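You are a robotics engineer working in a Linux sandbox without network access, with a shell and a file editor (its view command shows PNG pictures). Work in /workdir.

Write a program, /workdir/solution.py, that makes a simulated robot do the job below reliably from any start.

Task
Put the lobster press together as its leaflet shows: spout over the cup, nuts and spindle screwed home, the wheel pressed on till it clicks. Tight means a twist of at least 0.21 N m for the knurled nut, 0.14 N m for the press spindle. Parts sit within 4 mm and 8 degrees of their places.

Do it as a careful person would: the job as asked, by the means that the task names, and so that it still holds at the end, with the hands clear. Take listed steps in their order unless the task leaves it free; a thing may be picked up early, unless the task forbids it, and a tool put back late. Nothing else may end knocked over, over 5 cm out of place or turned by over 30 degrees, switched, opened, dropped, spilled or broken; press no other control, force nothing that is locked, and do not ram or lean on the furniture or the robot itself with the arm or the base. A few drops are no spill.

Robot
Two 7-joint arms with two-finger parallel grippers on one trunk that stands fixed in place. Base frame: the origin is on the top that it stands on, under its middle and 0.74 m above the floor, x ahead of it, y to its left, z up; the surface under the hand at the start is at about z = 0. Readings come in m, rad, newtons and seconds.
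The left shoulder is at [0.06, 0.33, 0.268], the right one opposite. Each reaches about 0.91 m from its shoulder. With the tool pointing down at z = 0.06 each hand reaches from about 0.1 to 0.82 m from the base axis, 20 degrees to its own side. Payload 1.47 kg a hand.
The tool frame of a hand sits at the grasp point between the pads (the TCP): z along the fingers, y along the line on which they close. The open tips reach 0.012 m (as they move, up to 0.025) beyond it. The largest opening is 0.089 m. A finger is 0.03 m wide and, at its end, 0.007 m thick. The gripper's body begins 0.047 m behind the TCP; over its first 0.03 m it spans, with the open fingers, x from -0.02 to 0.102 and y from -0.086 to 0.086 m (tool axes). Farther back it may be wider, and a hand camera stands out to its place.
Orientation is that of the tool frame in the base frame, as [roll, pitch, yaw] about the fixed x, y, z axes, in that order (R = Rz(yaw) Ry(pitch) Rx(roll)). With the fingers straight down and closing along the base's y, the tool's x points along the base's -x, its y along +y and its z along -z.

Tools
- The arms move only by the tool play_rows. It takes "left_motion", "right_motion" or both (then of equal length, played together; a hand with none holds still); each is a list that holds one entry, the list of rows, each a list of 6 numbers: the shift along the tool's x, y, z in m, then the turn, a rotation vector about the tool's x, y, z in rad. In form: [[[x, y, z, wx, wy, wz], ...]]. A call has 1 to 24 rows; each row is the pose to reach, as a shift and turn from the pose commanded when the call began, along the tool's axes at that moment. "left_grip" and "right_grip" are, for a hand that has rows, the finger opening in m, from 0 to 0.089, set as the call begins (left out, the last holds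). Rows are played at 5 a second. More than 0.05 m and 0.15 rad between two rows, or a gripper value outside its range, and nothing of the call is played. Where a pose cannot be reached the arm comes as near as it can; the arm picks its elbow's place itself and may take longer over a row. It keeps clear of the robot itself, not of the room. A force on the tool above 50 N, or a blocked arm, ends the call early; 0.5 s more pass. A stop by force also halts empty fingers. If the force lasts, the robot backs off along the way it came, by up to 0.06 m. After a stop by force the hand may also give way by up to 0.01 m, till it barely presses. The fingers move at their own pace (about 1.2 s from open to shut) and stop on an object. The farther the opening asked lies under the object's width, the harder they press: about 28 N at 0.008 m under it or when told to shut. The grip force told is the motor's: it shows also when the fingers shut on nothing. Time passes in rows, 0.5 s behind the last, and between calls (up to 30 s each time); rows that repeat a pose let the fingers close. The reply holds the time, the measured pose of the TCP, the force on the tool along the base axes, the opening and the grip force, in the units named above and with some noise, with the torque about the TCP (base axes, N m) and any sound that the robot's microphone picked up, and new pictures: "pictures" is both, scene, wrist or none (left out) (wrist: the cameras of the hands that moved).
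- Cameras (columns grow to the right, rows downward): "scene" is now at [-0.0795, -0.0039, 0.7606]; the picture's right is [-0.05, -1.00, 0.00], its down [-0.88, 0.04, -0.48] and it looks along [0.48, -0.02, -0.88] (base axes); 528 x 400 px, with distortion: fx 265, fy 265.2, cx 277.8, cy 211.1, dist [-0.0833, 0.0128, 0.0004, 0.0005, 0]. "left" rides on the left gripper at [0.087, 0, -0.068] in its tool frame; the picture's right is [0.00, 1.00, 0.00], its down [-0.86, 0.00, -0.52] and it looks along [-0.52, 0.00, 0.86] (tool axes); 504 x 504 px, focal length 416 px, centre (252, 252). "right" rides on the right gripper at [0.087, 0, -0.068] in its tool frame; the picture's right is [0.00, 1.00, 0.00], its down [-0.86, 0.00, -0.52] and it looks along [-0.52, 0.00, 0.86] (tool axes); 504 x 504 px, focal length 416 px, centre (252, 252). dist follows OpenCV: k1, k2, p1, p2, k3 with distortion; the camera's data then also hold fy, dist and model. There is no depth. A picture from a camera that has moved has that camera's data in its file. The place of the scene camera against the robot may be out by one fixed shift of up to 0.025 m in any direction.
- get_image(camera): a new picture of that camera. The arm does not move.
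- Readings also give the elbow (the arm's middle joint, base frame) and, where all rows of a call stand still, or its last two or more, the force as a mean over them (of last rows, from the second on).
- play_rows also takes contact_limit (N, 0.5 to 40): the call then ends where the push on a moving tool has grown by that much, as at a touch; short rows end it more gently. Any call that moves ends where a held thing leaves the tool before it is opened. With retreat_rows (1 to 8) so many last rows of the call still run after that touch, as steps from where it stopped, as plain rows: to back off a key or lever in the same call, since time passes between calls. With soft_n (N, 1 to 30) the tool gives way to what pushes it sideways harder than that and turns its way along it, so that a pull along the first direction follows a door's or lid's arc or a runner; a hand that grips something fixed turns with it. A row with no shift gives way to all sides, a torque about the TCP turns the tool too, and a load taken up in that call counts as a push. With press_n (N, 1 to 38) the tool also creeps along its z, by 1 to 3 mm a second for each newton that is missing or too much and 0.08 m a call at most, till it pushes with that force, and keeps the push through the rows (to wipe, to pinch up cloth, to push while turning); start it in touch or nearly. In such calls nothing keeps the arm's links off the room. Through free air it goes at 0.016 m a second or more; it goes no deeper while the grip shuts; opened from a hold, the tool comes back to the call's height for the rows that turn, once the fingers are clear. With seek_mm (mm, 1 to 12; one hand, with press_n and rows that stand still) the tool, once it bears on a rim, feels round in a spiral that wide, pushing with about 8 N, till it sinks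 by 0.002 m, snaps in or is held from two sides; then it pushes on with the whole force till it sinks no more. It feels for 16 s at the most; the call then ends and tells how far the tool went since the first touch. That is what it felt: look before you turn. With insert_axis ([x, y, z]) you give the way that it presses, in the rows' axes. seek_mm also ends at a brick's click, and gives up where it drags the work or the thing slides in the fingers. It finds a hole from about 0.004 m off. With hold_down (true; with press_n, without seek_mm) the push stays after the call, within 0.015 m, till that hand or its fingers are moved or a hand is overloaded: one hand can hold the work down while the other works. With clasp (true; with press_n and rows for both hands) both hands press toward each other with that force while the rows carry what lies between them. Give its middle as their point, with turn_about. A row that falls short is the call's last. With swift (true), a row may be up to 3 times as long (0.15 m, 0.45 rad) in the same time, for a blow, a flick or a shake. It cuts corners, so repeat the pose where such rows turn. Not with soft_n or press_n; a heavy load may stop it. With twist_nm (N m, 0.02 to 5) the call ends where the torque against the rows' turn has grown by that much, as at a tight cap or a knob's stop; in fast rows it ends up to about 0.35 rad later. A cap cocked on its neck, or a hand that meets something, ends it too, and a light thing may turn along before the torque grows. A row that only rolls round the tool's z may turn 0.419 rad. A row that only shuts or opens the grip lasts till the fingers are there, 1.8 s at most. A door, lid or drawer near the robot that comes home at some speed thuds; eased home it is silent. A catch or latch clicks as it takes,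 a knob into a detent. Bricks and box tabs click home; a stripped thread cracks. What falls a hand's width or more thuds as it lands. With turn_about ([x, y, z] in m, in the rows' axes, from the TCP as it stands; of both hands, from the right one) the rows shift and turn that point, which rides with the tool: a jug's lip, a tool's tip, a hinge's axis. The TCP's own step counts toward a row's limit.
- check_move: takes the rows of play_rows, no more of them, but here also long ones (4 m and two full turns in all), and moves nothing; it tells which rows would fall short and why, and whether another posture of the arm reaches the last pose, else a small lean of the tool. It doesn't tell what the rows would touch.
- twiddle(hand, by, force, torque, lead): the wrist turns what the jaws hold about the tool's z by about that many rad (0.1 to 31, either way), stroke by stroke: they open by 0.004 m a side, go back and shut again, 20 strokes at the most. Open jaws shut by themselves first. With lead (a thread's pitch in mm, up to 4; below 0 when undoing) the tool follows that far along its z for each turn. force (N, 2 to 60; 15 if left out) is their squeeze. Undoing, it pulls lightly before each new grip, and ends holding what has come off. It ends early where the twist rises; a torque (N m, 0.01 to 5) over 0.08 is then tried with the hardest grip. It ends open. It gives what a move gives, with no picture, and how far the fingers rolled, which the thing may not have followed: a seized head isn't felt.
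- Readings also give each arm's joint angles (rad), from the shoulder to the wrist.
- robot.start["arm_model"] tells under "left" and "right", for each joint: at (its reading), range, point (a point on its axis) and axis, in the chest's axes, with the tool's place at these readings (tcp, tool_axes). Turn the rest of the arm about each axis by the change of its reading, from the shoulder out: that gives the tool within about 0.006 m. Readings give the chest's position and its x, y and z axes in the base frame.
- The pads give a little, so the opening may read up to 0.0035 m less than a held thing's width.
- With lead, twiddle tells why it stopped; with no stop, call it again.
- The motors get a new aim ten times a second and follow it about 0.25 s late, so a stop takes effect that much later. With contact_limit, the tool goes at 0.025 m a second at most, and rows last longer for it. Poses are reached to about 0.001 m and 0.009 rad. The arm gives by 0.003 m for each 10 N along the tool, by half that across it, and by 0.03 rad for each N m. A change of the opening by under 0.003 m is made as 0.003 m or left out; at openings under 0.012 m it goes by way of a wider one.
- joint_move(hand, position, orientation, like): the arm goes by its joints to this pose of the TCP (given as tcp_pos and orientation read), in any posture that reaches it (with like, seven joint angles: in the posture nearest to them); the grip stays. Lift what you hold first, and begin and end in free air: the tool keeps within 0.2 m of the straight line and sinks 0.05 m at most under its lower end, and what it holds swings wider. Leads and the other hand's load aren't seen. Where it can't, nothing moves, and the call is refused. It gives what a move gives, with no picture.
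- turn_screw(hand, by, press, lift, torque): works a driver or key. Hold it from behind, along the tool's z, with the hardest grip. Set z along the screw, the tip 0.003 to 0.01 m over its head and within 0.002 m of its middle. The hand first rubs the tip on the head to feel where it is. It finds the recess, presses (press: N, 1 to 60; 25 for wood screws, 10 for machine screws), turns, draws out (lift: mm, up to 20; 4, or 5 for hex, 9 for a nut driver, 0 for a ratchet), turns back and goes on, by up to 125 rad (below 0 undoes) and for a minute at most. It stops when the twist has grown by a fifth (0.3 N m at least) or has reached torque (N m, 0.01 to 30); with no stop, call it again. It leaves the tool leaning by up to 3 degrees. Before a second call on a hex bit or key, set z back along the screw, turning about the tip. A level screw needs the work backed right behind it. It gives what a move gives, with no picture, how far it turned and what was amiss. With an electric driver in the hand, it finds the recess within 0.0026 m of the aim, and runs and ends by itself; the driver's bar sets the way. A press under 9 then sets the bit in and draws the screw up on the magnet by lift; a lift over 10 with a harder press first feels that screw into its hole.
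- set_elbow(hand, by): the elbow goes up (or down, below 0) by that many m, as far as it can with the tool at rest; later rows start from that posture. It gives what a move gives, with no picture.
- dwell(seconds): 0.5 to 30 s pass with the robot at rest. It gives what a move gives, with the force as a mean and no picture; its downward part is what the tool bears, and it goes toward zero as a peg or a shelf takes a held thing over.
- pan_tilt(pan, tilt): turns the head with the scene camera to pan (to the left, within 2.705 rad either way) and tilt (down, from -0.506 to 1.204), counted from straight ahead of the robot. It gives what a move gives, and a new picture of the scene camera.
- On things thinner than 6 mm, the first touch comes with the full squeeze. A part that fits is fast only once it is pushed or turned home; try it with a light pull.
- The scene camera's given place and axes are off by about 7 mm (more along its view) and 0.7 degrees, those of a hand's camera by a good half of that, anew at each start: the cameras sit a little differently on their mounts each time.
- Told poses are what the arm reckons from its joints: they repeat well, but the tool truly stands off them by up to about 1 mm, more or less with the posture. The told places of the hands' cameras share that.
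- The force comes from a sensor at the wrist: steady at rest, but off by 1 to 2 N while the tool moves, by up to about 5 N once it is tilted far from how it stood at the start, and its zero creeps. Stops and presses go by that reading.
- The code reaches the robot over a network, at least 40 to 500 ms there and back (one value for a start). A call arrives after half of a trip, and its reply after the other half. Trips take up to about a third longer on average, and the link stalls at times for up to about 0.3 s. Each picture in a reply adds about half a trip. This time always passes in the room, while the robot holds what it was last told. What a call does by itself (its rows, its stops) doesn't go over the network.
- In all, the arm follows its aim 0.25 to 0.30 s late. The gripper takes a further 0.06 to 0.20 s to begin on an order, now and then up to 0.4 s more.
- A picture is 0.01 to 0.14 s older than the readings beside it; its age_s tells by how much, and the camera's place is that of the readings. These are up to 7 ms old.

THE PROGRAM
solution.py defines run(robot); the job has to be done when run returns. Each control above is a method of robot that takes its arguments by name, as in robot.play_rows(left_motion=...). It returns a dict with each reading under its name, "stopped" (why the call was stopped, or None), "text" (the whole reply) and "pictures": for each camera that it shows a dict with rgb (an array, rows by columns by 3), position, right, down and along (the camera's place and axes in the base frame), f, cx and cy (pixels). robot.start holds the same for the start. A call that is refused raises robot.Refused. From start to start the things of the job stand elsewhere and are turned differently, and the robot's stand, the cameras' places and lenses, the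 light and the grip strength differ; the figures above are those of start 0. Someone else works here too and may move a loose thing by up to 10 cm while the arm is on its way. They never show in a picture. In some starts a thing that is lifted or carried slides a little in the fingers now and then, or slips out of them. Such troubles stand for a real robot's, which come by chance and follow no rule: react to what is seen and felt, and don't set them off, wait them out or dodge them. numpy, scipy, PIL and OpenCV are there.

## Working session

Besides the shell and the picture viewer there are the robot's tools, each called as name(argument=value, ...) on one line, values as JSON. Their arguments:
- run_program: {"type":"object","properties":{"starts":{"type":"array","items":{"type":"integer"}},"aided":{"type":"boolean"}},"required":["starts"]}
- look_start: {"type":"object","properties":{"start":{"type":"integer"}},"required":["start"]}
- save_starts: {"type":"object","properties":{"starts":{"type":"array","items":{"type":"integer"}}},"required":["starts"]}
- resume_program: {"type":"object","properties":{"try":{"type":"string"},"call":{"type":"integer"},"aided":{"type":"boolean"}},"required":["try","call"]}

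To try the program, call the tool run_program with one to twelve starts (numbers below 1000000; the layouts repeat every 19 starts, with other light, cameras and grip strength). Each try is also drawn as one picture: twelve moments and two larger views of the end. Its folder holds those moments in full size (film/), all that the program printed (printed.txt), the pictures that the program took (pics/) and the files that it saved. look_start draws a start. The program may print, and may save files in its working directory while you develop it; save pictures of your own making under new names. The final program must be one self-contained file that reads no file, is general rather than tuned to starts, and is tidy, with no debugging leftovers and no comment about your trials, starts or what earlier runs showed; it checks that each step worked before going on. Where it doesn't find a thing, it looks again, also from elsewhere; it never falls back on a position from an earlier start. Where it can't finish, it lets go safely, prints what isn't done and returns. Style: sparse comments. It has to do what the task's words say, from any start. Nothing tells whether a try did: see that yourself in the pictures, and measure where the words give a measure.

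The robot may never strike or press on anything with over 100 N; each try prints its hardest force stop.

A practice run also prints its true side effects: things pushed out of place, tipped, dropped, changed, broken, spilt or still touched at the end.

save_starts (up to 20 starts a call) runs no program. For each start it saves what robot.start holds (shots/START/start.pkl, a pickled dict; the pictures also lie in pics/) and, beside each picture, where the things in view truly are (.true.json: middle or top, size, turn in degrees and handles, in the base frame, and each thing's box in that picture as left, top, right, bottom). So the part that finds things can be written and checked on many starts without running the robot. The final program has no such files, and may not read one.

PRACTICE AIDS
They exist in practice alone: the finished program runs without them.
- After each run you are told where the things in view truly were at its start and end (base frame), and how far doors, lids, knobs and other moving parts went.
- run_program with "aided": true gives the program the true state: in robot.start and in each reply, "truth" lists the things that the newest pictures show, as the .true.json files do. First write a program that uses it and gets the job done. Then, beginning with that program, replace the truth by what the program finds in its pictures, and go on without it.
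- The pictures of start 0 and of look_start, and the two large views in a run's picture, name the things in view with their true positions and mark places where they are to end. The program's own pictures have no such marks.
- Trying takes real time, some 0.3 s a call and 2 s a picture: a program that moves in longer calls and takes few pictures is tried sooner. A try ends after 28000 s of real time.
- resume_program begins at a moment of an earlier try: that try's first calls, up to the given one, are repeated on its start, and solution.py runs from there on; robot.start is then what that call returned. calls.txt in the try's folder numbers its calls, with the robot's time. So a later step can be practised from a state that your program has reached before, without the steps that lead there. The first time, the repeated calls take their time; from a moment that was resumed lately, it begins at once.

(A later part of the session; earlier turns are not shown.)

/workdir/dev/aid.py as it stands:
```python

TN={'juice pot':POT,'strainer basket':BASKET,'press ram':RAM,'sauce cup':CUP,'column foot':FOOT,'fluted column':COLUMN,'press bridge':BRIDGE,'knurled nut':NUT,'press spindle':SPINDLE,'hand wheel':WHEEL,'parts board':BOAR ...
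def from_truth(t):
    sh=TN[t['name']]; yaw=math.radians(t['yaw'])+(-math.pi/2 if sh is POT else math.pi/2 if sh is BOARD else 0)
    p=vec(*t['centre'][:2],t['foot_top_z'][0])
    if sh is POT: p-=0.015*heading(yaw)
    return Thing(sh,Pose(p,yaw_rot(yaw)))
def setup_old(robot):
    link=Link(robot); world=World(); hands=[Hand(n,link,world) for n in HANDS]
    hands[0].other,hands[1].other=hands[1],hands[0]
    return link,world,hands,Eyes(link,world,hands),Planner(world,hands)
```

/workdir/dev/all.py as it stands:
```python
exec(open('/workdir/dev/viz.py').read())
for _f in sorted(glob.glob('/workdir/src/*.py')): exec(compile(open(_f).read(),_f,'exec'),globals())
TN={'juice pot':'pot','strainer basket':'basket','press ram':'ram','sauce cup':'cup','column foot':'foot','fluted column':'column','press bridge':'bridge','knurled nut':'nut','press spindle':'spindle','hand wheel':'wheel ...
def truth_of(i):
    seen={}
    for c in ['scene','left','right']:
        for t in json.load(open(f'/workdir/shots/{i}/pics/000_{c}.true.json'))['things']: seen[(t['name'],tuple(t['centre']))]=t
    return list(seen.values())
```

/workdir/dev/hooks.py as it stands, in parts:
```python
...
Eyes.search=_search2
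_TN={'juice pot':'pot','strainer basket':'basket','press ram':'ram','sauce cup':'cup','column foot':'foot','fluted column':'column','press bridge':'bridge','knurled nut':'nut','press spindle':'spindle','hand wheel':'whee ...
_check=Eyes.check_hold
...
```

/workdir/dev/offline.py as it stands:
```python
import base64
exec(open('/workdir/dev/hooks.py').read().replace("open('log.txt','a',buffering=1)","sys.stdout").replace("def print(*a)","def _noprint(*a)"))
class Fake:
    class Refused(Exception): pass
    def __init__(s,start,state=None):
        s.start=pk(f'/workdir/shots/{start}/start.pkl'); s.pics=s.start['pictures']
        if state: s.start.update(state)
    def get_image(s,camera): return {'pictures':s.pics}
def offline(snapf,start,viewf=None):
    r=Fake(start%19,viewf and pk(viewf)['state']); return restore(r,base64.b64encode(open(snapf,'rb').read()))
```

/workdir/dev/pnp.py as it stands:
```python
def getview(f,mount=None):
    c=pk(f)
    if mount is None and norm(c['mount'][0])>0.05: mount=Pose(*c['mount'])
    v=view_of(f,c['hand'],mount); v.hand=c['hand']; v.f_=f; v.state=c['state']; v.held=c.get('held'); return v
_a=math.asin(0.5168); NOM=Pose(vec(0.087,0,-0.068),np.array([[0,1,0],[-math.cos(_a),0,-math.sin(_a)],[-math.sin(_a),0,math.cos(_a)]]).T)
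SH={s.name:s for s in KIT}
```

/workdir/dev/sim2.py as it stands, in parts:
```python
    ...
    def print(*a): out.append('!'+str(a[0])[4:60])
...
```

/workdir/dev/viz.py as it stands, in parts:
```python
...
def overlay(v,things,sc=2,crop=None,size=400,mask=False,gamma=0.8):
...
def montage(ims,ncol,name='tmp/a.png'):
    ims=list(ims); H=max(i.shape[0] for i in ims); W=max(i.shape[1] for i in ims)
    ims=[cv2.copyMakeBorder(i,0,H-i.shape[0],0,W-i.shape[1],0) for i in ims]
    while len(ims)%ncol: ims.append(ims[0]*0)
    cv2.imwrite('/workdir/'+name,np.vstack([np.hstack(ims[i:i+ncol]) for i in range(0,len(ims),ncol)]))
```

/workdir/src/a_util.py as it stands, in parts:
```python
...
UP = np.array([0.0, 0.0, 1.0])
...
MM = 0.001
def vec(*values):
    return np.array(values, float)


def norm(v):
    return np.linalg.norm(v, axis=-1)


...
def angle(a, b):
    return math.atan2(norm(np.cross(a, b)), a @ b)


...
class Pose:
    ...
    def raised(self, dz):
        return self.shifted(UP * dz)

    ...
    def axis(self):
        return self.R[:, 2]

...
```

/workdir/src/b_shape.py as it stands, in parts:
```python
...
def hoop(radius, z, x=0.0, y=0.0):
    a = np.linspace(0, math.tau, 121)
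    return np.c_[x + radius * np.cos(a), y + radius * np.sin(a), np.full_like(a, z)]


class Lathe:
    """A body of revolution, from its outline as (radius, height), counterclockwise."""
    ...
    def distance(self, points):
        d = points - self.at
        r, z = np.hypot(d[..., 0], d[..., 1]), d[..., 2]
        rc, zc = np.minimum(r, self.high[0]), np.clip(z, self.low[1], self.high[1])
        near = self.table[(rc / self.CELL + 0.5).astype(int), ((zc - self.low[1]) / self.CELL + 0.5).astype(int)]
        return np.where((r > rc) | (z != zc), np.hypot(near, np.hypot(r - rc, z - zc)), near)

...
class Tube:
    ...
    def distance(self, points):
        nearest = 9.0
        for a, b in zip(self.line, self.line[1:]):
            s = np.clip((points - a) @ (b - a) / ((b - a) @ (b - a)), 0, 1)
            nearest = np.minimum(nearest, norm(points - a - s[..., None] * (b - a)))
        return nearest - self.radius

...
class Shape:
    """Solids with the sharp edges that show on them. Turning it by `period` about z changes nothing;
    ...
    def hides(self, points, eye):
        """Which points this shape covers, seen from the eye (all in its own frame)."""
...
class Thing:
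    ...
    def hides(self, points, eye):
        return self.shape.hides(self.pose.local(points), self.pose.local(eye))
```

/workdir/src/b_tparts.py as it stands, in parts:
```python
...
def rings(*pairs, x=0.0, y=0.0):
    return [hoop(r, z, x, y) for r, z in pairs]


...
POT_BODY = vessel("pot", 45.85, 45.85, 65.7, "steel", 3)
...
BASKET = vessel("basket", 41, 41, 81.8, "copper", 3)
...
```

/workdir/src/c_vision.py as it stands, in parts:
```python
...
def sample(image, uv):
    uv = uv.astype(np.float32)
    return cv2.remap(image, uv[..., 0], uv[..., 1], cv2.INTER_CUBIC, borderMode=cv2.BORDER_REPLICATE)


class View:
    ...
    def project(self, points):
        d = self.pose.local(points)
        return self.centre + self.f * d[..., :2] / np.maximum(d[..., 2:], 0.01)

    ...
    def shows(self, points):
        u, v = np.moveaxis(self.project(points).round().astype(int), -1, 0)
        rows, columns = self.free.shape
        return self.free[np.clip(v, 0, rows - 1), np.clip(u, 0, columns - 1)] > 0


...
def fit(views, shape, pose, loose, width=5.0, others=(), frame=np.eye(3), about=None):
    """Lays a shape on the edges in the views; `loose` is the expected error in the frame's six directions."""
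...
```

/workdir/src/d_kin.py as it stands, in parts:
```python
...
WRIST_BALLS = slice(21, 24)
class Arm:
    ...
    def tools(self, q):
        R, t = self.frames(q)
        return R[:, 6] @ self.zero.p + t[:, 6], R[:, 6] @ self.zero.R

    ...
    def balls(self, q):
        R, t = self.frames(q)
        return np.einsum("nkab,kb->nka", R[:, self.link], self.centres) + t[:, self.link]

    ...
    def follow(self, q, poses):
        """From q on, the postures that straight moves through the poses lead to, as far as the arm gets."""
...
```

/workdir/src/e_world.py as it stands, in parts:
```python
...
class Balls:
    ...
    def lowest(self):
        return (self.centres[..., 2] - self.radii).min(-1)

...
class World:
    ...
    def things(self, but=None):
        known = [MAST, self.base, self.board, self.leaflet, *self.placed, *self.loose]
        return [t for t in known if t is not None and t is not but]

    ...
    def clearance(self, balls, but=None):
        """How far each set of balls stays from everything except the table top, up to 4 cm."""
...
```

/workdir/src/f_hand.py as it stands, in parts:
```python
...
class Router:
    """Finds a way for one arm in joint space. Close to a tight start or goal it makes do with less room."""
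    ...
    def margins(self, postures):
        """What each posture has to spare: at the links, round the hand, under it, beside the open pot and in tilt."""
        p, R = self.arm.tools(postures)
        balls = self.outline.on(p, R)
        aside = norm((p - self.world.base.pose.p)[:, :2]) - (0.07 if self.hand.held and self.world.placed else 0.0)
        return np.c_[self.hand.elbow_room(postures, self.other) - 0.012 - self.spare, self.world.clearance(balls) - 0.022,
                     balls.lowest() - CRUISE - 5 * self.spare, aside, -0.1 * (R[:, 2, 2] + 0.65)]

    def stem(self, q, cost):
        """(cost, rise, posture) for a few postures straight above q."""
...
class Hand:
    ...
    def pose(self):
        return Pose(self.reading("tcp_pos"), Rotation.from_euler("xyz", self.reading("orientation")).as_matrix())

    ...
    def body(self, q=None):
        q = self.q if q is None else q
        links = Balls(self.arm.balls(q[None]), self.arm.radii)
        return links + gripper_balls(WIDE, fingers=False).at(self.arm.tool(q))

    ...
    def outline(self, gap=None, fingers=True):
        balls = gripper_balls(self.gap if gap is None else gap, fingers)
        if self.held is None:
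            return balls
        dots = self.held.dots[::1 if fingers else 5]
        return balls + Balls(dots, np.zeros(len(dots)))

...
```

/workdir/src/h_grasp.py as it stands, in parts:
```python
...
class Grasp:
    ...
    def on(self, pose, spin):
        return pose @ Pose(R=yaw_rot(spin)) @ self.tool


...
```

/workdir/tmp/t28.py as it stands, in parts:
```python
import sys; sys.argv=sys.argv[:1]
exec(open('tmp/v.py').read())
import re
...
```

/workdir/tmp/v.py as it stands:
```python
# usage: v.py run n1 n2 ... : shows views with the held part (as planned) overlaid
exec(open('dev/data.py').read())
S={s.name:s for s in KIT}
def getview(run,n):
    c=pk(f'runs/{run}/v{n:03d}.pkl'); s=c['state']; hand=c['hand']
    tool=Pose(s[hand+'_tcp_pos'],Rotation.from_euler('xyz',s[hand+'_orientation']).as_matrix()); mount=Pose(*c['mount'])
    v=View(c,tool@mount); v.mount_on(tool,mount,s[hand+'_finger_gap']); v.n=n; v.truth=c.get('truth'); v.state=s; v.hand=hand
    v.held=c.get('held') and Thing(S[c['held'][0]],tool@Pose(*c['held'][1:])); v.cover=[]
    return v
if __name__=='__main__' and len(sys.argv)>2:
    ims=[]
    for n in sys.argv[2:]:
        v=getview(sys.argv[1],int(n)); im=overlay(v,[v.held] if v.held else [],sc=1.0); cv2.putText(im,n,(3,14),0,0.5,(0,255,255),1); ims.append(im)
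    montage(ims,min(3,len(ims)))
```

```bash
cd /workdir; for s in 67 74; do sed -n '/== basket/,/not in sight/p' runs/028_start$s/log.txt | cut -c1-250; echo; done; cat tmp/sim2_a.txt | grep -c ok; grep FAIL tmp/sim2_a.txt | cut -c1-700
```

```text
== basket left cost 0.398 lean 0.0 True # 123
  swing 124 None [0.061, -0.0014, -0.0589, 0.0021, -0.0035, -0.0027, 0.0041]
   confirm [-0.6058, 0.2253, 0.2581] 0.848 [0.8476] 0.003 1.0 28
   confirm [-0.1411, -0.2857, 0.5042] 0.809 [0.8037, 0.8085] 0.004 1.0 29
    gripped # 131 t 265.9 [0.2, -0.2, 0.3] [-5.0, -5.0, -0.0] F [0.1, 0.2, 0.5] gap 81.6 []
  call 134 joint_move t 271.6 stopped (left hand): the held thing left the tool; the commanded pose is now the measured one thud
!! The basket: slipped out of the fingers. # 134
  search views 30 31 cpu 4.357 t 281.6 [('basket', [501.8, 89.7, 42.8], 1.555, 0.657)] missing []
== basket left cost 3.089 lean 1.55 False # 141
  swing 142 None [0.1482, -0.0003, -0.149, -0.0061, 0.0137, 0.0063, -0.0082]
   confirm [1.1, 0.3, -1.2] 0.668 [0.6683] 1.554 0.824 32
   confirm [0.5546, 0.0012, 0.2896] 0.751 [0.6856, 0.8157] 1.57 0.802 33
    gripped # 149 t 305.5 [-0.6, -0.3, 0.1] [9.0, -1.0, -0.0] F [0.1, 0.5, 0.6] gap 82.0 []
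   inhand [-0.1817, -0.086, 0.3902] [-0.0525, -0.1876, -0.5474] 0.311 -3.837 34
   inhand [-0.3281, -0.1355, 0.2484] [0.0, 4.9, -2.4] 0.607 3.42 34
   TRUE-before [-2.6, -0.8, 0.6] TRUE-est [-2.3, -0.6, 0.4] tilt true 91 est 89.5
!! The basket: the basket had to be set down elsewhere first. # 159
== basket left cost 2.61 lean 0.8 True # 159
   confirm [3.9, -1.7, -0.2] 0.639 [0.6393] 1.551 1.0 35
   confirm [-0.091, 0.18, 0.1303] 0.568 [0.5839, 0.5477] 1.55 0.987 36
    gripped # 168 t 335.8 [0.5, -0.2, -0.4] [2.0, 5.0, -6.0] F [-0.3, -0.1, 0.1] gap 81.2 []
   inhand [-0.6129, 0.2113, -0.1429] [-1.1, 0.7, 1.4] 0.495 5.066 37
   inhand [-0.5776, 0.0047, 0.8699] [-6.3, 28.2, 5.6] 0.714 23.377 37
   TRUE-before [-2.5, -0.3, 0.8] TRUE-est [-1.9, -0.3, -0.1] tilt true 179 est 1.4
    entered # 178 t 351.6 [-0.4, 0.0, 52.1] [3.0, -4.0, 2.0] F [0.0, 0.1, -1.7] gap 81.2 []
    slid # 180 t 356.1 [-0.1, -0.3, -0.9] [2.0, -6.0, 1.0] F [-0.3, 0.4, 0.4] gap 81.2 ['stopped in row 5']
   inspect [0.9137, -0.3235, -0.0639] 0.003 0.472 0.721 38
   inspect [-0.2628, 0.6185, -0.7032] 0.008 0.453 0.807 39
  swing 187 None [0.0669, 0.0055, -0.063, 0.0001, -0.0143, -0.0017, 0.0126]
   inspect [-0.273, 0.1573, -0.8907] 0.007 0.35 0.824 40
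!! The basket: doesn't show in its place. # 189
  swing 193 None [-0.0508, -0.0056, 0.045, 0.002, 0.0118, -0.0004, -0.0066]
  swing 196 None [0.0632, 0.0007, -0.063, -0.0024, -0.0049, 0.0032, -0.001]
  swing 212 None [0.0531, -0.0008, -0.072, 0.003, 0.0261, -0.0036, -0.0147]
  swing 215 None [-0.0395, -0.0011, 0.05, 0.0024, -0.0118, -0.0018, 0.0075]
  swing 219 None [0.1841, 0.0052, -0.1735, -0.0062, -0.0065, 0.0042, 0.0058]
  swing 225 None [0.0542, 0.0209, -0.029, 0.004, -0.03, -0.0156, 0.0328]
  swing 229 None [0.011, -0.0197, -0.0533, 0.0032, 0.0413, -0.0124, -0.0116]
  search views 41 52 cpu 17.239 t 448.1 [] missing ['basket']
  swing 233 None [-0.0736, -0.0015, 0.0673, 0.0009, 0.0047, 0.001, -0.0029]
  swing 239 None [-0.0043, -0.0456, -0.073, 0.0067, 0.0732, -0.0413, -0.0163]
  swing 269 None [-0.1199, -0.0018, 0.112, 0.0004, 0.0121, 0.001, -0.0131]
  swing 279 None [-0.0387, 0.0073, 0.054, -0.0035, -0.0226, 0.0039, 0.014]
  swing 292 None [-0.0954, 0.0064, 0.103, -0.0007, -0.0142, 0.0036, 0.0138]
  swing 295 None [-0.2271, -0.0007, 0.225, 0.001, 0.0031, 0.0003, -0.0061]
  search views 53 76 cpu 41.25 t 609.1 [] missing ['basket']
!! The basket: is not in sight. # 309

== basket left cost 0.487 lean 0.0 True # 82
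   confirm [-1.3, 0.6, 0.5] 0.843 [0.8428] 0.002 1.0 19
   confirm [0.1015, 0.1318, -0.218] 0.833 [0.8025, 0.8566] 0.001 1.0 20
    gripped # 90 t 168.6 [-0.4, 0.6, -0.5] [-6.0, -1.0, -3.0] F [0.0, 0.4, 0.4] gap 82.0 []
  call 92 play_rows t 172.5 stopped in row 6 (left hand): the held thing left the tool; the commanded pose is now the measured one thud
!! The basket: slipped out of the fingers. # 92
  swing 97 None [-0.0683, 0.0025, 0.068, -0.0033, -0.0021, 0.0031, 0.0014]
  search views 21 22 cpu 3.346 t 182.2 [('basket', [568.2, 333.8, 41.9], 1.555, 0.689)] missing []
== basket left cost 2.918 lean 0.8 True # 99
   confirm [1.6, -0.1, 0.0] 0.708 [0.708] 1.551 1.0 23
   confirm [0.0195, 0.1562, 0.146] 0.66 [0.697, 0.6179] 1.55 1.0 24
    gripped # 107 t 200.9 [-0.3, 0.6, 0.9] [5.0, -8.0, -6.0] F [-0.2, -0.2, 0.1] gap 82.0 []
   inhand [-0.1161, -0.513, 0.4377] [0.8, 0.9, -1.6] 0.65 23.74 25
   inhand [-0.1, -0.5, 1.6] [-0.0, 18.2, -1.1] 0.755 34.761 25
   TRUE-before [-1.3, -1.2, -0.2] TRUE-est [-1.2, -0.7, -1.8] tilt true 179 est 0.9
    entered # 116 t 216.4 [0.5, -0.1, 52.5] [3.0, 3.0, -1.0] F [0.3, 0.3, -1.4] gap 82.0 []
    slid # 118 t 221.1 [0.5, -0.5, -2.5] [0.0, 4.0, -1.0] F [-0.1, 0.4, 0.6] gap 82.0 ['stopped in row 5']
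   inspect [1.4, 0.1, -0.1] 0.0 0.515 0.718 26
   inspect [-0.4341, 0.7317, -0.8513] 0.007 0.47 0.783 27
  swing 125 None [-0.0734, -0.0068, 0.069, 0.0016, 0.0152, -0.0, -0.0159]
   inspect [-0.1, 0.2, -1.2] 0.006 0.388 0.805 28
!! The basket: doesn't show in its place. # 127
  swing 128 None [-0.149, 0.0007, 0.15, -0.0015, -0.0004, 0.0013, 0.0039]
  swing 131 None [-0.0683, -0.0076, 0.064, 0.0038, 0.0081, -0.0042, -0.0055]
  swing 140 None [-0.0535, -0.0032, 0.038, 0.0031, 0.0239, -0.0025, -0.0311]
  swing 143 None [-0.0904, 0.0049, 0.096, -0.0067, -0.0091, 0.0051, 0.0075]
  swing 147 None [-0.2035, -0.0043, 0.218, 0.0059, -0.0141, -0.0052, 0.0091]
  swing 159 None [-0.1085, 0.007, 0.112, -0.0081, -0.0069, 0.0086, 0.0073]
  search views 29 40 cpu 19.931 t 311.6 [] missing ['basket']
  swing 172 None [-0.0381, -0.0043, 0.054, 0.0097, -0.0209, -0.006, 0.0106]
  swing 175 None [-0.1347, -0.006, 0.143, 0.0031, -0.0133, -0.001, 0.0101]
  swing 204 None [-0.0512, -0.0, 0.047, 0.0013, 0.0071, 0.0001, -0.0068]
  swing 205 None [0.1326, 0.0047, -0.14, -0.0039, 0.0099, 0.0026, -0.0049]
  swing 219 None [0.0694, -0.0029, -0.04, 0.002, -0.0331, -0.0008, 0.0424]
  swing 219 None [0.0694, -0.0029, -0.04, 0.002, -0.0331, -0.0008, 0.0424]
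  swing 223 None [0.0534, 0.015, -0.031, -0.0019, -0.0227, -0.0043, 0.0254]
  swing 230 None [0.0512, 0.0135, -0.025, 0.0047, -0.0229, -0.0153, 0.0365]
  swing 237 None [0.0545, -0.0051, -0.054, 0.0034, -0.0006, 0.0002, 0.0002]
  search views 41 64 cpu 38.408 t 471.9 [] missing ['basket']
!! The basket: is not in sight. # 252

46
4 11 FAIL the foot could not be put in place | bask l0.4 !basket: is no longer where it was. bask l0.5 0s; foot r3.3 l0.6 !foot: DROP90 [-186. -139.]. foot r3.4 l0.8 !foot: DROP0 [-198. -205.]. foot r3.6 l0.6 12s; foot l3.2 l0.2 !foot: the foot had to be set down elsewhere first. foot l2.7 l0.2 !foot: is no longer where it was. foot l4.7 l0.3 !foot: the foot had to be set down elsewhere first. foot l2.7 l0.2 | cpu 143
12 11 FAIL the bridge could not be put in place | foot r3.1 l0.8 !foot: DROP0 [ -33. -454.]. 6s; foot r5.0 l0.6 SHORT !foot: doesn't go into its place. foot l6.6 l0.6 5s; colu l0.6 !column: is no longer where it was. colu l0.7 1s; brid r3.6 l0.6 !bridge: DROP90 [ -91. -239.]. !bridge: can't be grasped where it seems to be. !bridge: is not in sight. | cpu 23
13 11 FAIL the nut could not be put in place | bask l2.3 !basket: is no longer where it was. bask l2.4 5s; nut l0.2 !nut: is no longer where it was. nut l1.4 l0.4 !nut: DROP140 [-272. -351.]. nut l3.2 l0.6 9s; !nut: can't be grasped where it seems to be. !nut: is not in sight. | cpu 31
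15 11 FAIL the pot could not be put in place | pot l0.2 !pot: DROP89 [ 38. 184.]. pot l2.4 l1.2 !pot: is no longer where it was. pot l2.3 l0.8 !pot: DROP89 [100. 206.]. !pot: can't be grasped where it seems to be. !pot: is not in sight. | cpu 30
4 12 FAIL the pot could not be put in place | pot l0.5 !pot: is no longer where it was. pot l0.4 !pot: DROP180 [ -9. 216.]. !pot: can't be grasped where it seems to be. !pot: is not in sight. | cpu 12
15 12 FAIL the column could not be put in place | foot l3.2 l0.8 !foot: is no longer where it was. foot l3.4 l0.8 7s; colu r0.2 !column: DROP0 [  26. -208.]. !column: is no longer where it was. !column: DROP90 [  31. -207.]. colu r0.3 5s; !column: can't be grasped where it seems to be. !column: is not in sight. | cpu 25
16 12 FAIL the pot could not be put in place | pot l0.2 !pot: DROP180 [ 99. 158.]. !pot: can't be grasped where it seems to be. !pot: is not in sight. | cpu 6
0 13 FAIL the pot could not be put in place | pot l0.3 !pot: DROP180 [-19. 161.]. !pot: can't be grasped where it seems to be. !pot: is not in sight. | cpu 6
14 13 FAIL the bridge could not be put in place | cup l2.8 l0.4 !cup: is no longer where it was. cup r2.0 8s; bask l0.4 !basket: DROP89 [ 18. 407.]. bask l2.9 l1.0 2s; brid l0.8 !bridge: is no longer where it was. brid l0.7 !bridge: DROP90 [ -32. -219.]. !bridge: can't be grasped where it seems to be. !bridge: is not in sight. | cpu 20
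16 13 FAIL the pot could not be put in place | pot l0.2 !pot: DROP180 [ 44. 192.]. !pot: can't be grasped where it seems to be. !pot: is not in sight. | cpu 6
18 13 FAIL the foot could not be put in place | pot l0.5 !pot: DROP0 [ 54. 160.]. pot l0.3 1s; foot r3.3 l0.6 !foot: DROP90 [-206. -103.]. foot r3.6 l0.6 7s; foot r3.3 l0.6 !foot: is no longer where it was. !foot: can't be grasped where it seems to be. !foot: is not in sight. | cpu 22
```

```bash
cd /workdir && tail -n 32 runs/028_start69/log.txt | cut -c1-250 | uniq; echo; grep -n "" runs/028_start71/log.txt | sed -n '/nut: slipped/,$p' | head -40 | cut -c1-300; grep -B6 -A3 "out of reach" runs/028_start63/log.txt | cut -c1-250
```

```text
   inspect [0.4839, -0.4746, 0.0891] 0.003 0.768 0.931 36
== column right cost 0.319 lean 0.0 True # 191
!! The column: there is no clear way for the arm. # 191
== column right cost 0.313 lean 0.0 True # 191
!! The column: there is no clear way for the arm. # 191
== column right cost 0.341 lean 0.0 True # 191
!! The column: there is no clear way for the arm. # 191
== column right cost 0.349 lean 0.0 True # 191
!! The column: there is no clear way for the arm. # 191
== column right cost 0.399 lean 0.0 True # 191
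!! The column: there is no clear way for the arm. # 191
== column right cost 0.419 lean 0.0 True # 191
!! The column: there is no clear way for the arm. # 191
== column left cost 0.618 lean 0.0 True # 191
!! The column: there is no clear way for the arm. # 191
== column right cost 0.491 lean 0.0 True # 191
!! The column: there is no clear way for the arm. # 191
== column left cost 0.656 lean 0.0 True # 191
!! The column: there is no clear way for the arm. # 191
== column left cost 0.659 lean 0.0 True # 191
!! The column: there is no clear way for the arm. # 191
== column right cost 0.552 lean 0.0 True # 191
!! The column: there is no clear way for the arm. # 191
== column right cost 0.655 lean 0.0 True # 191
!! The column: there is no clear way for the arm. # 191
== column right cost 0.584 lean 0.0 True # 191
!! The column: there is no clear way for the arm. # 191
== column right cost 0.585 lean 0.0 True # 191
!! The column: there is no clear way for the arm. # 191
!! Giving up: the column could not be put in place. # 191
!! The right arm: there is no clear way for the arm. # 191
!! Not done: column, column, bridge, nut, nut, spindle, wheel. # 191

132:!! The nut: slipped out of the fingers. # 319
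133:  swing 320 None [-0.0607, -0.0032, 0.079, 0.0052, -0.0261, -0.0056, 0.0157]
134:  swing 328 None [0.0512, -0.0189, -0.1734, 0.0188, 0.1151, -0.0204, -0.0196]
135:  swing 329 None [0.0552, -0.0099, -0.096, -0.0116, 0.0419, -0.003, -0.0176]
136:  swing 330 None [0.0136, -0.0233, -0.0651, 0.0129, 0.0461, -0.0205, -0.0166]
137:  swing 334 None [-0.0323, -0.0281, -0.113, 0.0377, 0.1451, -0.0334, -0.0026]
138:  swing 342 None [0.0622, 0.0214, -0.033, 0.0008, -0.033, -0.0139, 0.0423]
139:  search views 57 62 cpu 5.038 t 931.6 [('nut', [155.1, -373.9, 12.3], 0.0, 0.795)] missing []
140:== nut right cost 2.642 lean 1.0 True # 345
141:  swing 347 None [-0.0865, -0.0036, 0.0855, 0.0015, 0.0045, 0.0007, -0.0074]
142:  swing 348 None [-0.601, -0.01, 0.6093, -0.0004, -0.0083, -0.0047, 0.0122]
143:   confirm [-0.7399, 0.1511, -0.0153] 0.764 [0.7643] 0.0 1.0 63
144:   confirm [0.1645, 0.0606, 0.1361] 0.739 [0.7518, 0.7113] 0.0 1.0 64
145:    gripped # 359 t 966.8 [0.1, -0.7, -0.8] [0.0, -2.0, -2.0] F [0.5, 0.9, -0.4] gap 28.8 []
146:  call 360 right hand out of reach, approached as far as the arm can: row 2 (row 2: the arm would meet the robot's body; short by 0.007 m and 0.0 rad)
147:  call 361 right hand out of reach, approached as far as the arm can: row 1 (row 1: the arm would meet the robot's body; short by 0.012 m and 0.0 rad)
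148:  call 362 right hand out of reach, approached as far as the arm can: row 1 (row 1: the arm would meet the robot's body; short by 0.011 m and 0.0 rad)
149:  call 363 right hand out of reach, approached as far as the arm can: row 1 (row 1: the arm would meet the robot's body; short by 0.011 m and 0.0 rad)
150:!! The nut: the arm fell short. # 363
151:  call 364 right hand out of reach, approached as far as the arm can: row 1 (row 1: the arm would meet the robot's body; short by 0.012 m and 0.0 rad)
152:  call 365 right hand out of reach, approached as far as the arm can: row 1 (row 1: the arm would meet the robot's body; short by 0.01 m and 0.0 rad)
153:  call 366 right hand out of reach, approached as far as the arm can: row 1 (row 1: the arm would meet the robot's body; short by 0.011 m and 0.0 rad)
154:!! The nut: the arm fell short. # 366
155:  call 367 right hand out of reach, approached as far as the arm can: row 1 (row 1: the arm would meet the robot's body; short by 0.012 m and 0.0 rad)
156:  call 368 right hand out of reach, approached as far as the arm can: row 1 (row 1: the arm would meet the robot's body; short by 0.01 m and 0.0 rad)
157:  call 369 right hand out of reach, approached as far as the arm can: row 1 (row 1: the arm would meet the robot's body; short by 0.011 m and 0.0 rad)
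158:!! The nut: the arm fell short. # 369
159:  call 370 right hand out of reach, approached as far as the arm can: row 1 (row 1: the arm would meet the robot's body; short by 0.012 m and 0.0 rad)
160:  call 371 right hand out of reach, approached as far as the arm can: row 1 (row 1: the arm would meet the robot's body; short by 0.01 m and 0.0 rad)
161:  call 372 right hand out of reach, approached as far as the arm can: row 1 (row 1: the arm would meet the robot's body; short by 0.011 m and 0.0 rad)
162:!! The nut: the arm fell short. # 372
163:  call 373 right hand out of reach, approached as far as the arm can: row 1 (row 1: the arm would meet the robot's body; short by 0.012 m and 0.0 rad)
164:  call 374 right hand out of reach, approached as far as the arm can: row 1 (row 1: the arm would meet the robot's body; short by 0.01 m and 0.0 rad)
165:  call 375 right hand out of reach, approached as far as the arm can: row 1 (row 1: the arm would meet the robot's body; short by 0.011 m and 0.0 rad)
166:!! The nut: the arm fell short. # 375
167:  call 376 right hand out of reach, approached as far as the arm can: row 1 (row 1: the arm would meet the robot's body; short by 0.012 m and 0.0 rad)
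168:  call 377 right hand out of reach, approached as far as the arm can: row 1 (row 1: the arm would meet the robot's body; short by 0.01 m and 0.0 rad)
169:  call 378 right hand out of reach, approached as far as the arm can: row 1 (row 1: the arm would meet the robot's body; short by 0.011 m and 0.0 rad)
170:!! The nut: the arm fell short. # 378
171:  call 379 right hand out of reach, approached as far as the arm can: row 1 (row 1: the arm would meet the robot's body; short by 0.012 m and 0.0 rad)
   confirm [0.0818, -0.141, 0.2015] 0.799 [0.8306, 0.7575] 0.0 1.0 32
    gripped # 154 t 335.2 [0.0, -0.6, -0.3] [2.0, -0.0, -1.0] F [0.6, -0.9, 0.9] gap 31.8 []
  REFUSED 157 joint_move joint_move was refused (it found no way there; nothing moved)
   inhand [-0.1311, -0.0107, 0.532] [-0.2439, -0.1069, 0.1687] 0.756 46.392 33
   inhand [-0.5262, 0.0189, 0.9406] [-1.3, -1.7, 0.9] 0.78 49.954 33
   TRUE-before [-0.4005, 0.1952, 0.2824] TRUE-est [-0.2694, 0.2059, -0.2496] tilt true 0 est 0.1
!! The foot: it is out of reach. # 161
  REFUSED 162 joint_move joint_move was refused (it found no way there; nothing moved)
  swing 164 None [-0.0564, 0.0002, 0.0561, -0.0037, 0.0155, 0.0144, -0.0105]
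  swing 164 None [-0.0564, 0.0002, 0.0561, -0.0037, 0.0155, 0.0144, -0.0105]
```

```bash
cd /workdir && cat > tmp/t37.py <<'E'
exec(open('tmp/v.py').read())
ims=[]
for run,ns in (('028_start67',(30,31,32,33,34,35,37,38)),('028_start74',(21,22,23,24))):
    for n in ns:
        v=getview(run,n); t=next(t for t in v.truth if t['name']=='strainer basket'); print(n,t)
        c=Thing(BASKET,Pose(vec(*t['centre'])-0.041*UP)); im=overlay(v,[],crop=c,size=300); cv2.putText(im,str(n),(3,14),0,0.5,(0,255,255),1); ims.append(im)
montage(ims,4)
E
python tmp/t37.py | cut -c1-250
```

```text
30 {'name': 'strainer basket', 'centre': [0.5, 0.09, 0.041], 'size': [0.082, 0.082, 0.082], 'yaw': -89.0, 'tilt': 90, 'foot_top_z': [-0.004, 0.086]}
31 {'name': 'strainer basket', 'centre': [0.5, 0.09, 0.041], 'size': [0.082, 0.082, 0.082], 'yaw': -89.0, 'tilt': 90, 'foot_top_z': [-0.004, 0.086]}
32 {'name': 'strainer basket', 'centre': [0.5, 0.09, 0.041], 'size': [0.082, 0.082, 0.082], 'yaw': -89.0, 'tilt': 90, 'foot_top_z': [-0.004, 0.086]}
33 {'name': 'strainer basket', 'centre': [0.5, 0.09, 0.041], 'size': [0.082, 0.082, 0.082], 'yaw': -89.0, 'tilt': 90, 'foot_top_z': [-0.004, 0.086]}
34 {'name': 'strainer basket', 'centre': [0.43, 0.378, 0.07], 'size': [0.082, 0.082, 0.082], 'yaw': 9.0, 'tilt': 91, 'foot_top_z': [0.025, 0.115]}
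35 {'name': 'strainer basket', 'centre': [0.433, 0.377, 0.041], 'size': [0.082, 0.082, 0.082], 'yaw': -1.0, 'tilt': 90, 'foot_top_z': [-0.006, 0.089]}
37 {'name': 'strainer basket', 'centre': [0.385, 0.103, 0.157], 'size': [0.082, 0.082, 0.082], 'yaw': 19.0, 'tilt': 179, 'foot_top_z': [0.115, 0.199]}
38 {'name': 'strainer basket', 'centre': [0.386, 0.103, 0.065], 'size': [0.082, 0.082, 0.082], 'yaw': 19.0, 'tilt': 180, 'foot_top_z': [0.024, 0.106]}
21 {'name': 'strainer basket', 'centre': [0.568, 0.334, 0.041], 'size': [0.082, 0.082, 0.082], 'yaw': 90.0, 'tilt': 90, 'foot_top_z': [-0.015, 0.097]}
22 {'name': 'strainer basket', 'centre': [0.568, 0.334, 0.041], 'size': [0.082, 0.082, 0.082], 'yaw': 90.0, 'tilt': 90, 'foot_top_z': [-0.015, 0.097]}
23 {'name': 'strainer basket', 'centre': [0.568, 0.334, 0.041], 'size': [0.082, 0.082, 0.082], 'yaw': 90.0, 'tilt': 90, 'foot_top_z': [-0.015, 0.097]}
24 {'name': 'strainer basket', 'centre': [0.568, 0.334, 0.041], 'size': [0.082, 0.082, 0.082], 'yaw': 90.0, 'tilt': 90, 'foot_top_z': [-0.015, 0.097]}
```

View /workdir/tmp/a.png

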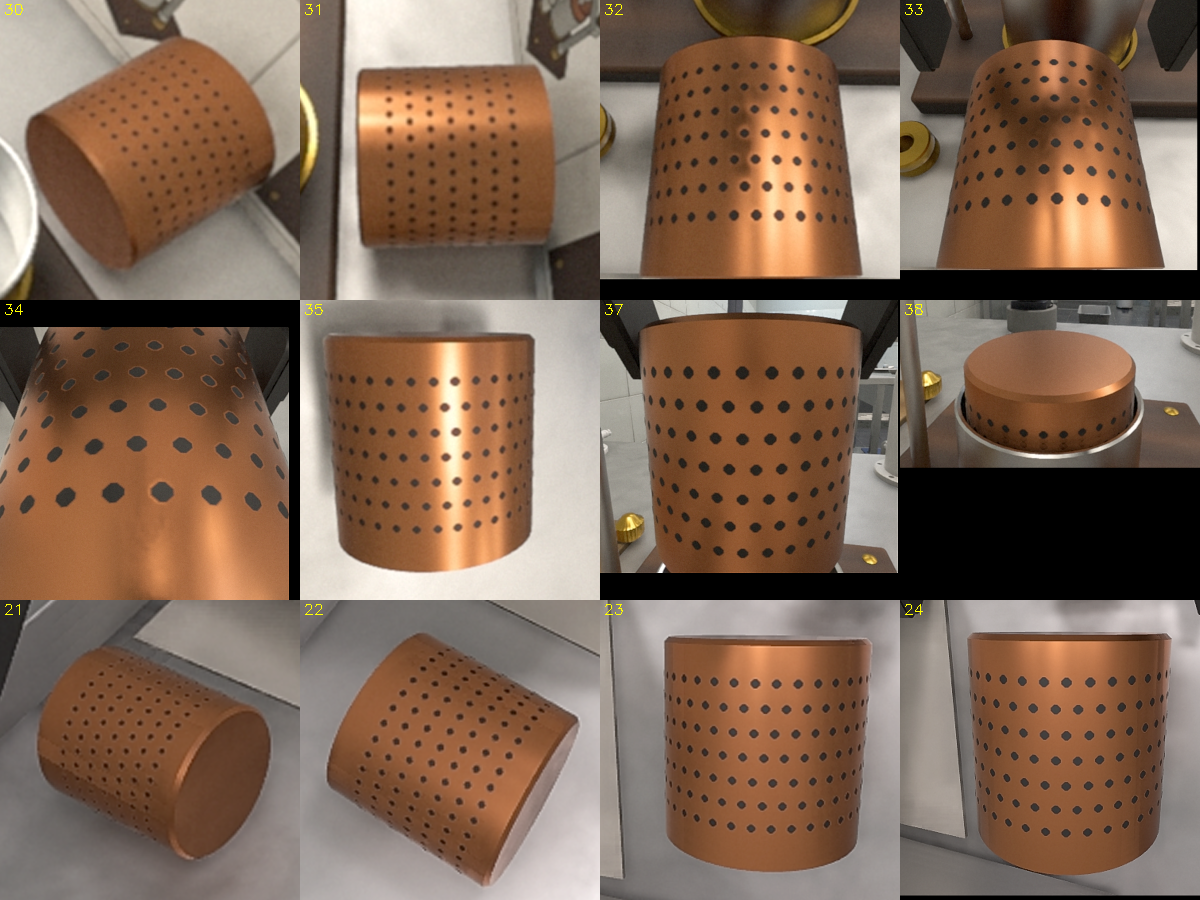

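```bash
cd /workdir && cat > tmp/t37.py <<'E'
exec(open('tmp/v.py').read())
ims=[]
for run,ns in (('028_start67',(1,2,3,28,39,40,45,50)),('028_start74',(2,19,27,28,30,33,36,40))):
    for n in ns:
        v=getview(run,n); t=next((t for t in v.truth if t['name']=='strainer basket'),None)
        if not t: continue
        c=Thing(BASKET,Pose(vec(*t['centre'])-0.041*UP)); im=overlay(v,[],crop=c,size=300); cv2.putText(im,str(n),(3,14),0,0.5,(0,255,255),1); ims.append(im)
montage(ims[:12],4)
E
python tmp/t37.py | cut -c1-250
```

```text
(no output)
```

View /workdir/tmp/a.png

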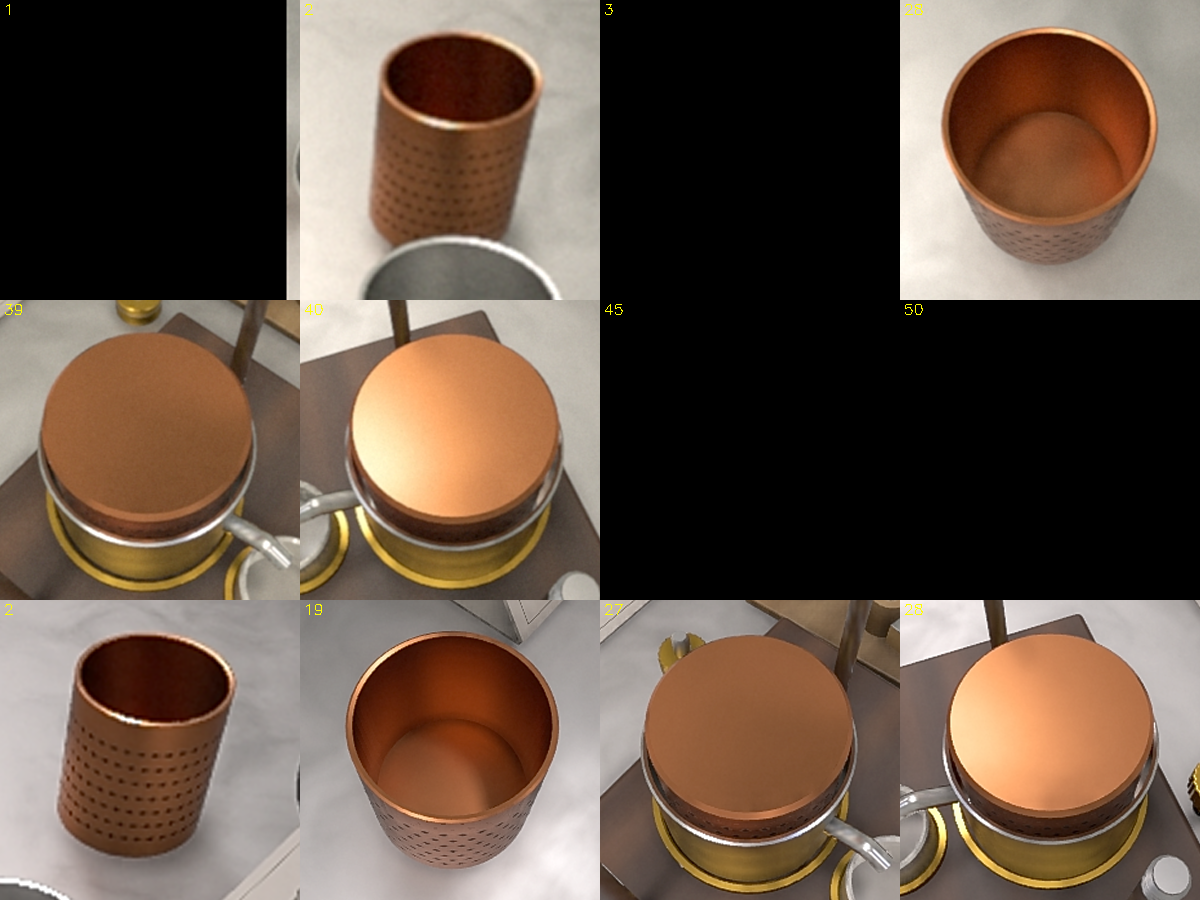

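```bash
cd /workdir && cat > tmp/t38.py <<'E'
exec(open('tmp/v.py').read())
FL=Pose(0.082*UP,np.diag([1.,-1,-1]))
VS=[]
for run,ns in (('028_start67',(38,39,40)),('028_start74',(26,27,28))):
    for n in ns:
        v=getview(run,n); t=next(t for t in v.truth if t['name']=='strainer basket'); VS.append((v,Pose(vec(*t['centre'])-0.041*UP)@FL))
for r1 in (37.5,38,38.5,39,39.5):
  o=[]
  for z1 in (1.5,2,2.5,3,3.5):
    s=Shape('b',[Lathe([(0,0),(r1,0),(41,z1),(41,82),(0,82)])],rings((r1,0),(41,z1)),0,2)
    o.append(np.mean([fit([v],s,p,vec(.002,.002,.001,.005,.005,.01),3,[Thing(POT_BODY,Pose(p.p*[1,1,0]+0.02*UP))]).score for v,p in VS]))
  print(r1,np.round(o,3))
def hue(v,pose,z):
    disc=np.vstack([hoop(r,z)[::6] for r in (12,20,28,33)])*MM; wall=np.vstack([hoop(41,h)[::3] for h in (6,9,73,76,79)])*MM
    th=Thing(BASKET,pose); wall=pose(wall); wall=wall[v.shows(wall)&~th.hides(wall,v.pose.p)]; disc=pose(disc); disc=disc[v.shows(disc)]
    g=lambda P,im:np.median(sample(im,v.project(P)[None])[0]) if len(P) else np.nan
    return np.round([g(disc,v.red),g(wall,v.red),g(disc,v.yellow),g(wall,v.yellow),math.degrees(angle(pose.axis,v.pose.p-pose((0,0,z*MM))))],2)
for v,p in VS: print('closed',hue(v,p,0))
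for d in sorted(glob.glob('runs/028_*')):
    for n in range(1,30):
        v=getview(d[5:],n); t=next((t for t in v.truth if t['name']=='strainer basket'),None)
        if t and t.get('tilt',0)<3 and n%3==0 and t['centre'][2]<0.05:
            p=Pose(vec(*t['centre'])-0.041*UP)
            if v.shows(p(BASKET.dots)).mean()>0.9: print('open',d[5:],n,hue(v,p,82))
E
python tmp/t38.py | cut -c1-250 | head -60
```

```text
37.5 [0.535 0.527 0.533 0.542 0.549]
38 [0.562 0.538 0.557 0.582 0.599]
38.5 [0.649 0.66  0.645 0.661 0.654]
39 [0.699 0.776 0.758 0.743 0.721]
39.5 [0.668 0.727 0.754 0.699 0.685]
closed [  0.4    0.56   0.27   0.54 111.8 ]
closed [  0.47   0.26   0.49   0.42 153.19]
closed [  0.46   0.28   0.48   0.47 153.29]
closed [  0.39   0.52   0.25   0.5  110.03]
closed [  0.48   0.28   0.49   0.46 151.53]
closed [  0.48   0.28   0.47   0.44 151.67]
open 028_start57 6 [ 0.99  0.4   0.46  0.32 58.93]
open 028_start59 9 [ 1.18  0.42  0.49  0.36 47.35]
open 028_start60 18 [ 0.98  0.29  0.8   0.18 24.45]
open 028_start62 3 [ 1.05  0.33  0.5   0.21 58.  ]
open 028_start62 18 [ 0.98  0.23  0.8   0.1  26.72]
open 028_start63 6 [ 0.97  0.46  0.57  0.37 60.67]
open 028_start63 24 [ 1.04  0.29  0.59  0.14 40.07]
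open 028_start65 6 [ 1.09  0.26  0.51  0.19 57.14]
open 028_start66 6 [ 1.08  0.39  0.6   0.26 52.13]
open 028_start66 9 [ 1.02  0.3   0.94  0.18 30.33]
open 028_start66 21 [ 0.8   0.22  0.73  0.1  20.24]
open 028_start67 6 [ 0.95  0.43  0.49  0.31 58.3 ]
open 028_start67 9 [ 1.07  0.37  1.    0.24 32.46]
open 028_start69 6 [ 1.03  0.41  0.38  0.33 57.66]
open 028_start71 6 [ 1.    0.38  0.46  0.3  60.41]
open 028_start71 18 [ 0.99  0.22  0.88  0.1  25.69]
open 028_start73 6 [ 0.95  0.42  0.48  0.39 60.11]
open 028_start73 9 [ 1.07  0.35  0.81  0.26 32.31]
open 028_start74 6 [ 0.99  0.45  0.59  0.39 58.18]
```

```bash
cd /workdir && ls runs/028_start69/*.pkl | tail -12; cat > tmp/t39.py <<'E'
exec(open('dev/data.py').read())
job,more=offline('runs/028_start69/s191.pkl',69,'runs/028_start69/v036.pkl')
for h in job.hands:
    print(h.name,h.parked,h.q.round(2),h.pose.p.round(3),h.pose.axis.round(2),h.gap)
h=job.hands[1]; r=Router(h,0.0); print((r.margins(h.q[None])*1000).round(1))
pose=h.pose; path=h.arm.follow(h.q,[pose.raised(0.02*i) for i in range(1,14)]); print((r.margins(path)*1000).round(1)); print(path.round(2))
print([(round(c,2),z) for c,z,q in r.stem(h.q,0)])
q=h.q[None]; centres,radii=h.arm.balls(q),h.arm.radii
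hand=h.outline(0.06,fingers=False).on(*h.arm.tools(q)); end=Balls(centres[:,WRIST_BALLS],radii[WRIST_BALLS])+hand
own=norm(end.centres[:,:,None]-centres[:,None,:13])-radii[:13]-end.radii[:,None]; print('own',own.min(),np.unravel_index(own.argmin(),own.shape))
links=Balls(centres[:,9:],radii[9:]); print('world',job.world.clearance(links),links.lowest(),(h.other.body().distance((links+hand).centres)-(links+hand).radii).min())
print([(t.shape.name,round((t.distance(links.centres[0])-links.radii).min(),3)) for t in job.world.things()])
E
python tmp/t39.py; sed -n '/== foot/,$p' runs/028_start69/log.txt | cut -c1-200 | head -30
```

```text
runs/028_start69/v025.pkl
runs/028_start69/v026.pkl
runs/028_start69/v027.pkl
runs/028_start69/v028.pkl
runs/028_start69/v029.pkl
runs/028_start69/v030.pkl
runs/028_start69/v031.pkl
runs/028_start69/v032.pkl
runs/028_start69/v033.pkl
runs/028_start69/v034.pkl
runs/028_start69/v035.pkl
runs/028_start69/v036.pkl
left True [-0.2  -0.16 -0.02  1.69 -0.    1.61 -1.76] [0.47  0.424 0.41 ] [-0. -0. -1.] 0.0888
right False [ 2.42 -1.05 -1.12  2.99  1.43 -1.11  1.71] [ 0.268 -0.099  0.122] [ 0.36  0.43 -0.83] 0.0465
[[ 22.9  -7.2 -30.7 105.1  17.7]]
[[ 22.9  -7.2 -30.7 105.1  17.7]
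 [ 14.4  -7.2 -10.  104.7  17.6]
 [  9.3  -7.2  10.  104.7  17.6]
 [  6.7  -6.6  30.  104.7  17.6]
 [  5.8   1.6  50.  104.7  17.6]
 [  6.4  14.9  70.  104.7  17.6]
 [  8.1  18.   90.  104.7  17.6]
 [ 10.7  18.  110.  104.7  17.6]
 [ 14.   18.  130.  104.7  17.6]
 [ 17.9  18.  150.  104.7  17.6]
 [ 22.4  18.  170.  104.7  17.6]
 [ 27.4  18.  190.  104.7  17.6]
 [ 28.   18.  210.  104.7  17.6]
 [ 28.   18.  230.  104.7  17.6]]
[[ 2.42 -1.05 -1.12  2.99  1.43 -1.11  1.71]
 [ 2.4  -1.08 -1.03  2.95  1.54 -1.14  1.63]
 [ 2.4  -1.11 -0.95  2.9   1.63 -1.18  1.56]
 [ 2.4  -1.13 -0.89  2.86  1.71 -1.21  1.5 ]
 [ 2.41 -1.14 -0.84  2.81  1.77 -1.25  1.45]
 [ 2.42 -1.15 -0.79  2.75  1.83 -1.29  1.41]
 [ 2.44 -1.15 -0.75  2.7   1.88 -1.33  1.37]
 [ 2.45 -1.15 -0.72  2.64  1.92 -1.37  1.34]
 [ 2.47 -1.14 -0.69  2.58  1.95 -1.41  1.3 ]
 [ 2.49 -1.12 -0.66  2.52  1.99 -1.45  1.27]
 [ 2.5  -1.11 -0.64  2.45  2.01 -1.48  1.24]
 [ 2.52 -1.09 -0.62  2.39  2.03 -1.52  1.22]
 [ 2.54 -1.07 -0.6   2.32  2.05 -1.55  1.19]
 [ 2.56 -1.04 -0.58  2.25  2.07 -1.59  1.16]]
[(np.float64(0.28), np.float64(0.08)), (np.float64(0.34), np.float64(0.14)), (np.float64(0.42), np.float64(0.22)), (np.float64(0.46), np.float64(0.26))]
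own 0.07725437558719049 (np.int64(0), np.int64(1), np.int64(3))
world [0.03487335] [0.24332884] 0.299302888481146
[('mast', np.float64(0.142)), ('base', np.float64(0.133)), ('board', np.float64(0.211)), ('leaflet', np.float64(0.29)), ('cup', np.float64(0.241)), ('pot', np.float64(0.211)), ('basket', np.float64(0.199)), ('ram', np.float64(0.19)), ('foot', np.float64(0.317)), ('foot', np.float64(0.231)), ('column', np.float64(0.172)), ('spindle', np.float64(0.299)), ('nut', np.float64(0.209)), ('bridge', np.float64(0.219)), ('nut', np.float64(0.215)), ('column', np.float64(0.175)), ('wheel', np.float64(0.276))]
== foot right cost 3.01 lean 0.8 True # 140
   confirm [0.3541, -0.0949, -0.5157] 0.814 [0.8144] 0.0 0.881 29
   confirm [-0.783, -0.2076, -0.7197] 0.791 [0.7793, 0.7948] 0.001 0.938 30
    gripped # 150 t 294.8 [0.9, -0.1, 0.4] [2.0, 1.0, -5.0] F [-1.9, -0.1, 0.1] gap 32.0 []
  swing 153 None [-0.0423, 0.0018, 0.056, 0.0015, -0.013, 0.0038, 0.013]
   inhand [0.435, 0.0474, 0.1013] [0.4052, -0.5573, -0.394] 0.639 29.626 31
   inhand [0.6653, 0.0406, 0.5438] [3.3, 35.3, -3.4] 0.76 47.71 31
   TRUE-before [0.8771, -0.3126, -0.6971] TRUE-est [0.2, -0.4, -1.2] tilt true 0 est 2.3
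    entered # 159 t 308.9 [0.1, -0.5, 138.1] [-1.0, -2.0, -3.0] F [-0.3, 0.8, -0.7] gap 31.5 []
    slid # 162 t 317.8 [-0.1, -0.5, -1.2] [1.0, -3.0, -2.0] F [-0.1, 0.3, 0.7] gap 31.5 ['stopped in row 5']
   inspect [-0.0372, 0.5049, -0.4308] 0.005 0.781 0.943 32
== foot right cost 5.425 lean 0.6 True # 165
   confirm [0.3732, -0.3175, 0.6731] 0.848 [0.8481] 0.0 1.0 33
   confirm [-0.1493, 0.1936, -0.261] 0.803 [0.8336, 0.7615] 0.001 1.0 34
    gripped # 175 t 341.0 [0.6, -0.0, 0.0] [-2.0, -1.0, -1.0] F [-1.4, -0.6, -0.1] gap 32.0 []
   inhand [0.3591, -0.001, 0.4273] [-0.0637, -0.0436, 0.0398] 0.741 44.945 35
   inhand [0.3931, -0.0029, 0.3905] [-0.3578, -0.048, 0.2025] 0.744 45.481 35
   TRUE-before [0.0483, 0.5688, 0.772] TRUE-est [-0.3108, 0.5698, 0.3448] tilt true 0 est 0.1
    entered # 185 t 356.2 [0.7, -0.0, 138.3] [0.0, -2.0, -1.0] F [1.2, 1.8, -1.8] gap 32.0 []
  call 186 right hand out of reach, approached as far as the arm can: row 16 (row 16: the arm would meet the robot's body; short by 0.004 m and 0.0 rad)
    slid # 188 t 366.4 [0.3, -0.2, -0.7] [0.0, -0.0, -1.0] F [0.5, 1.3, -0.4] gap 32.0 ['stopped in row 5']
   inspect [0.4839, -0.4746, 0.0891] 0.003 0.768 0.931 36
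== column right cost 0.319 lean 0.0 True # 191
!! The column: there is no clear way for the arm. # 191
== column right cost 0.313 lean 0.0 True # 191
!! The column: there is no clear way for the arm. # 191
== column right cost 0.341 lean 0.0 True # 191
!! The column: there is no clear way for the arm. # 191
== column right cost 0.349 lean 0.0 True # 191
!! The column: there is no clear way for the arm. # 191
```

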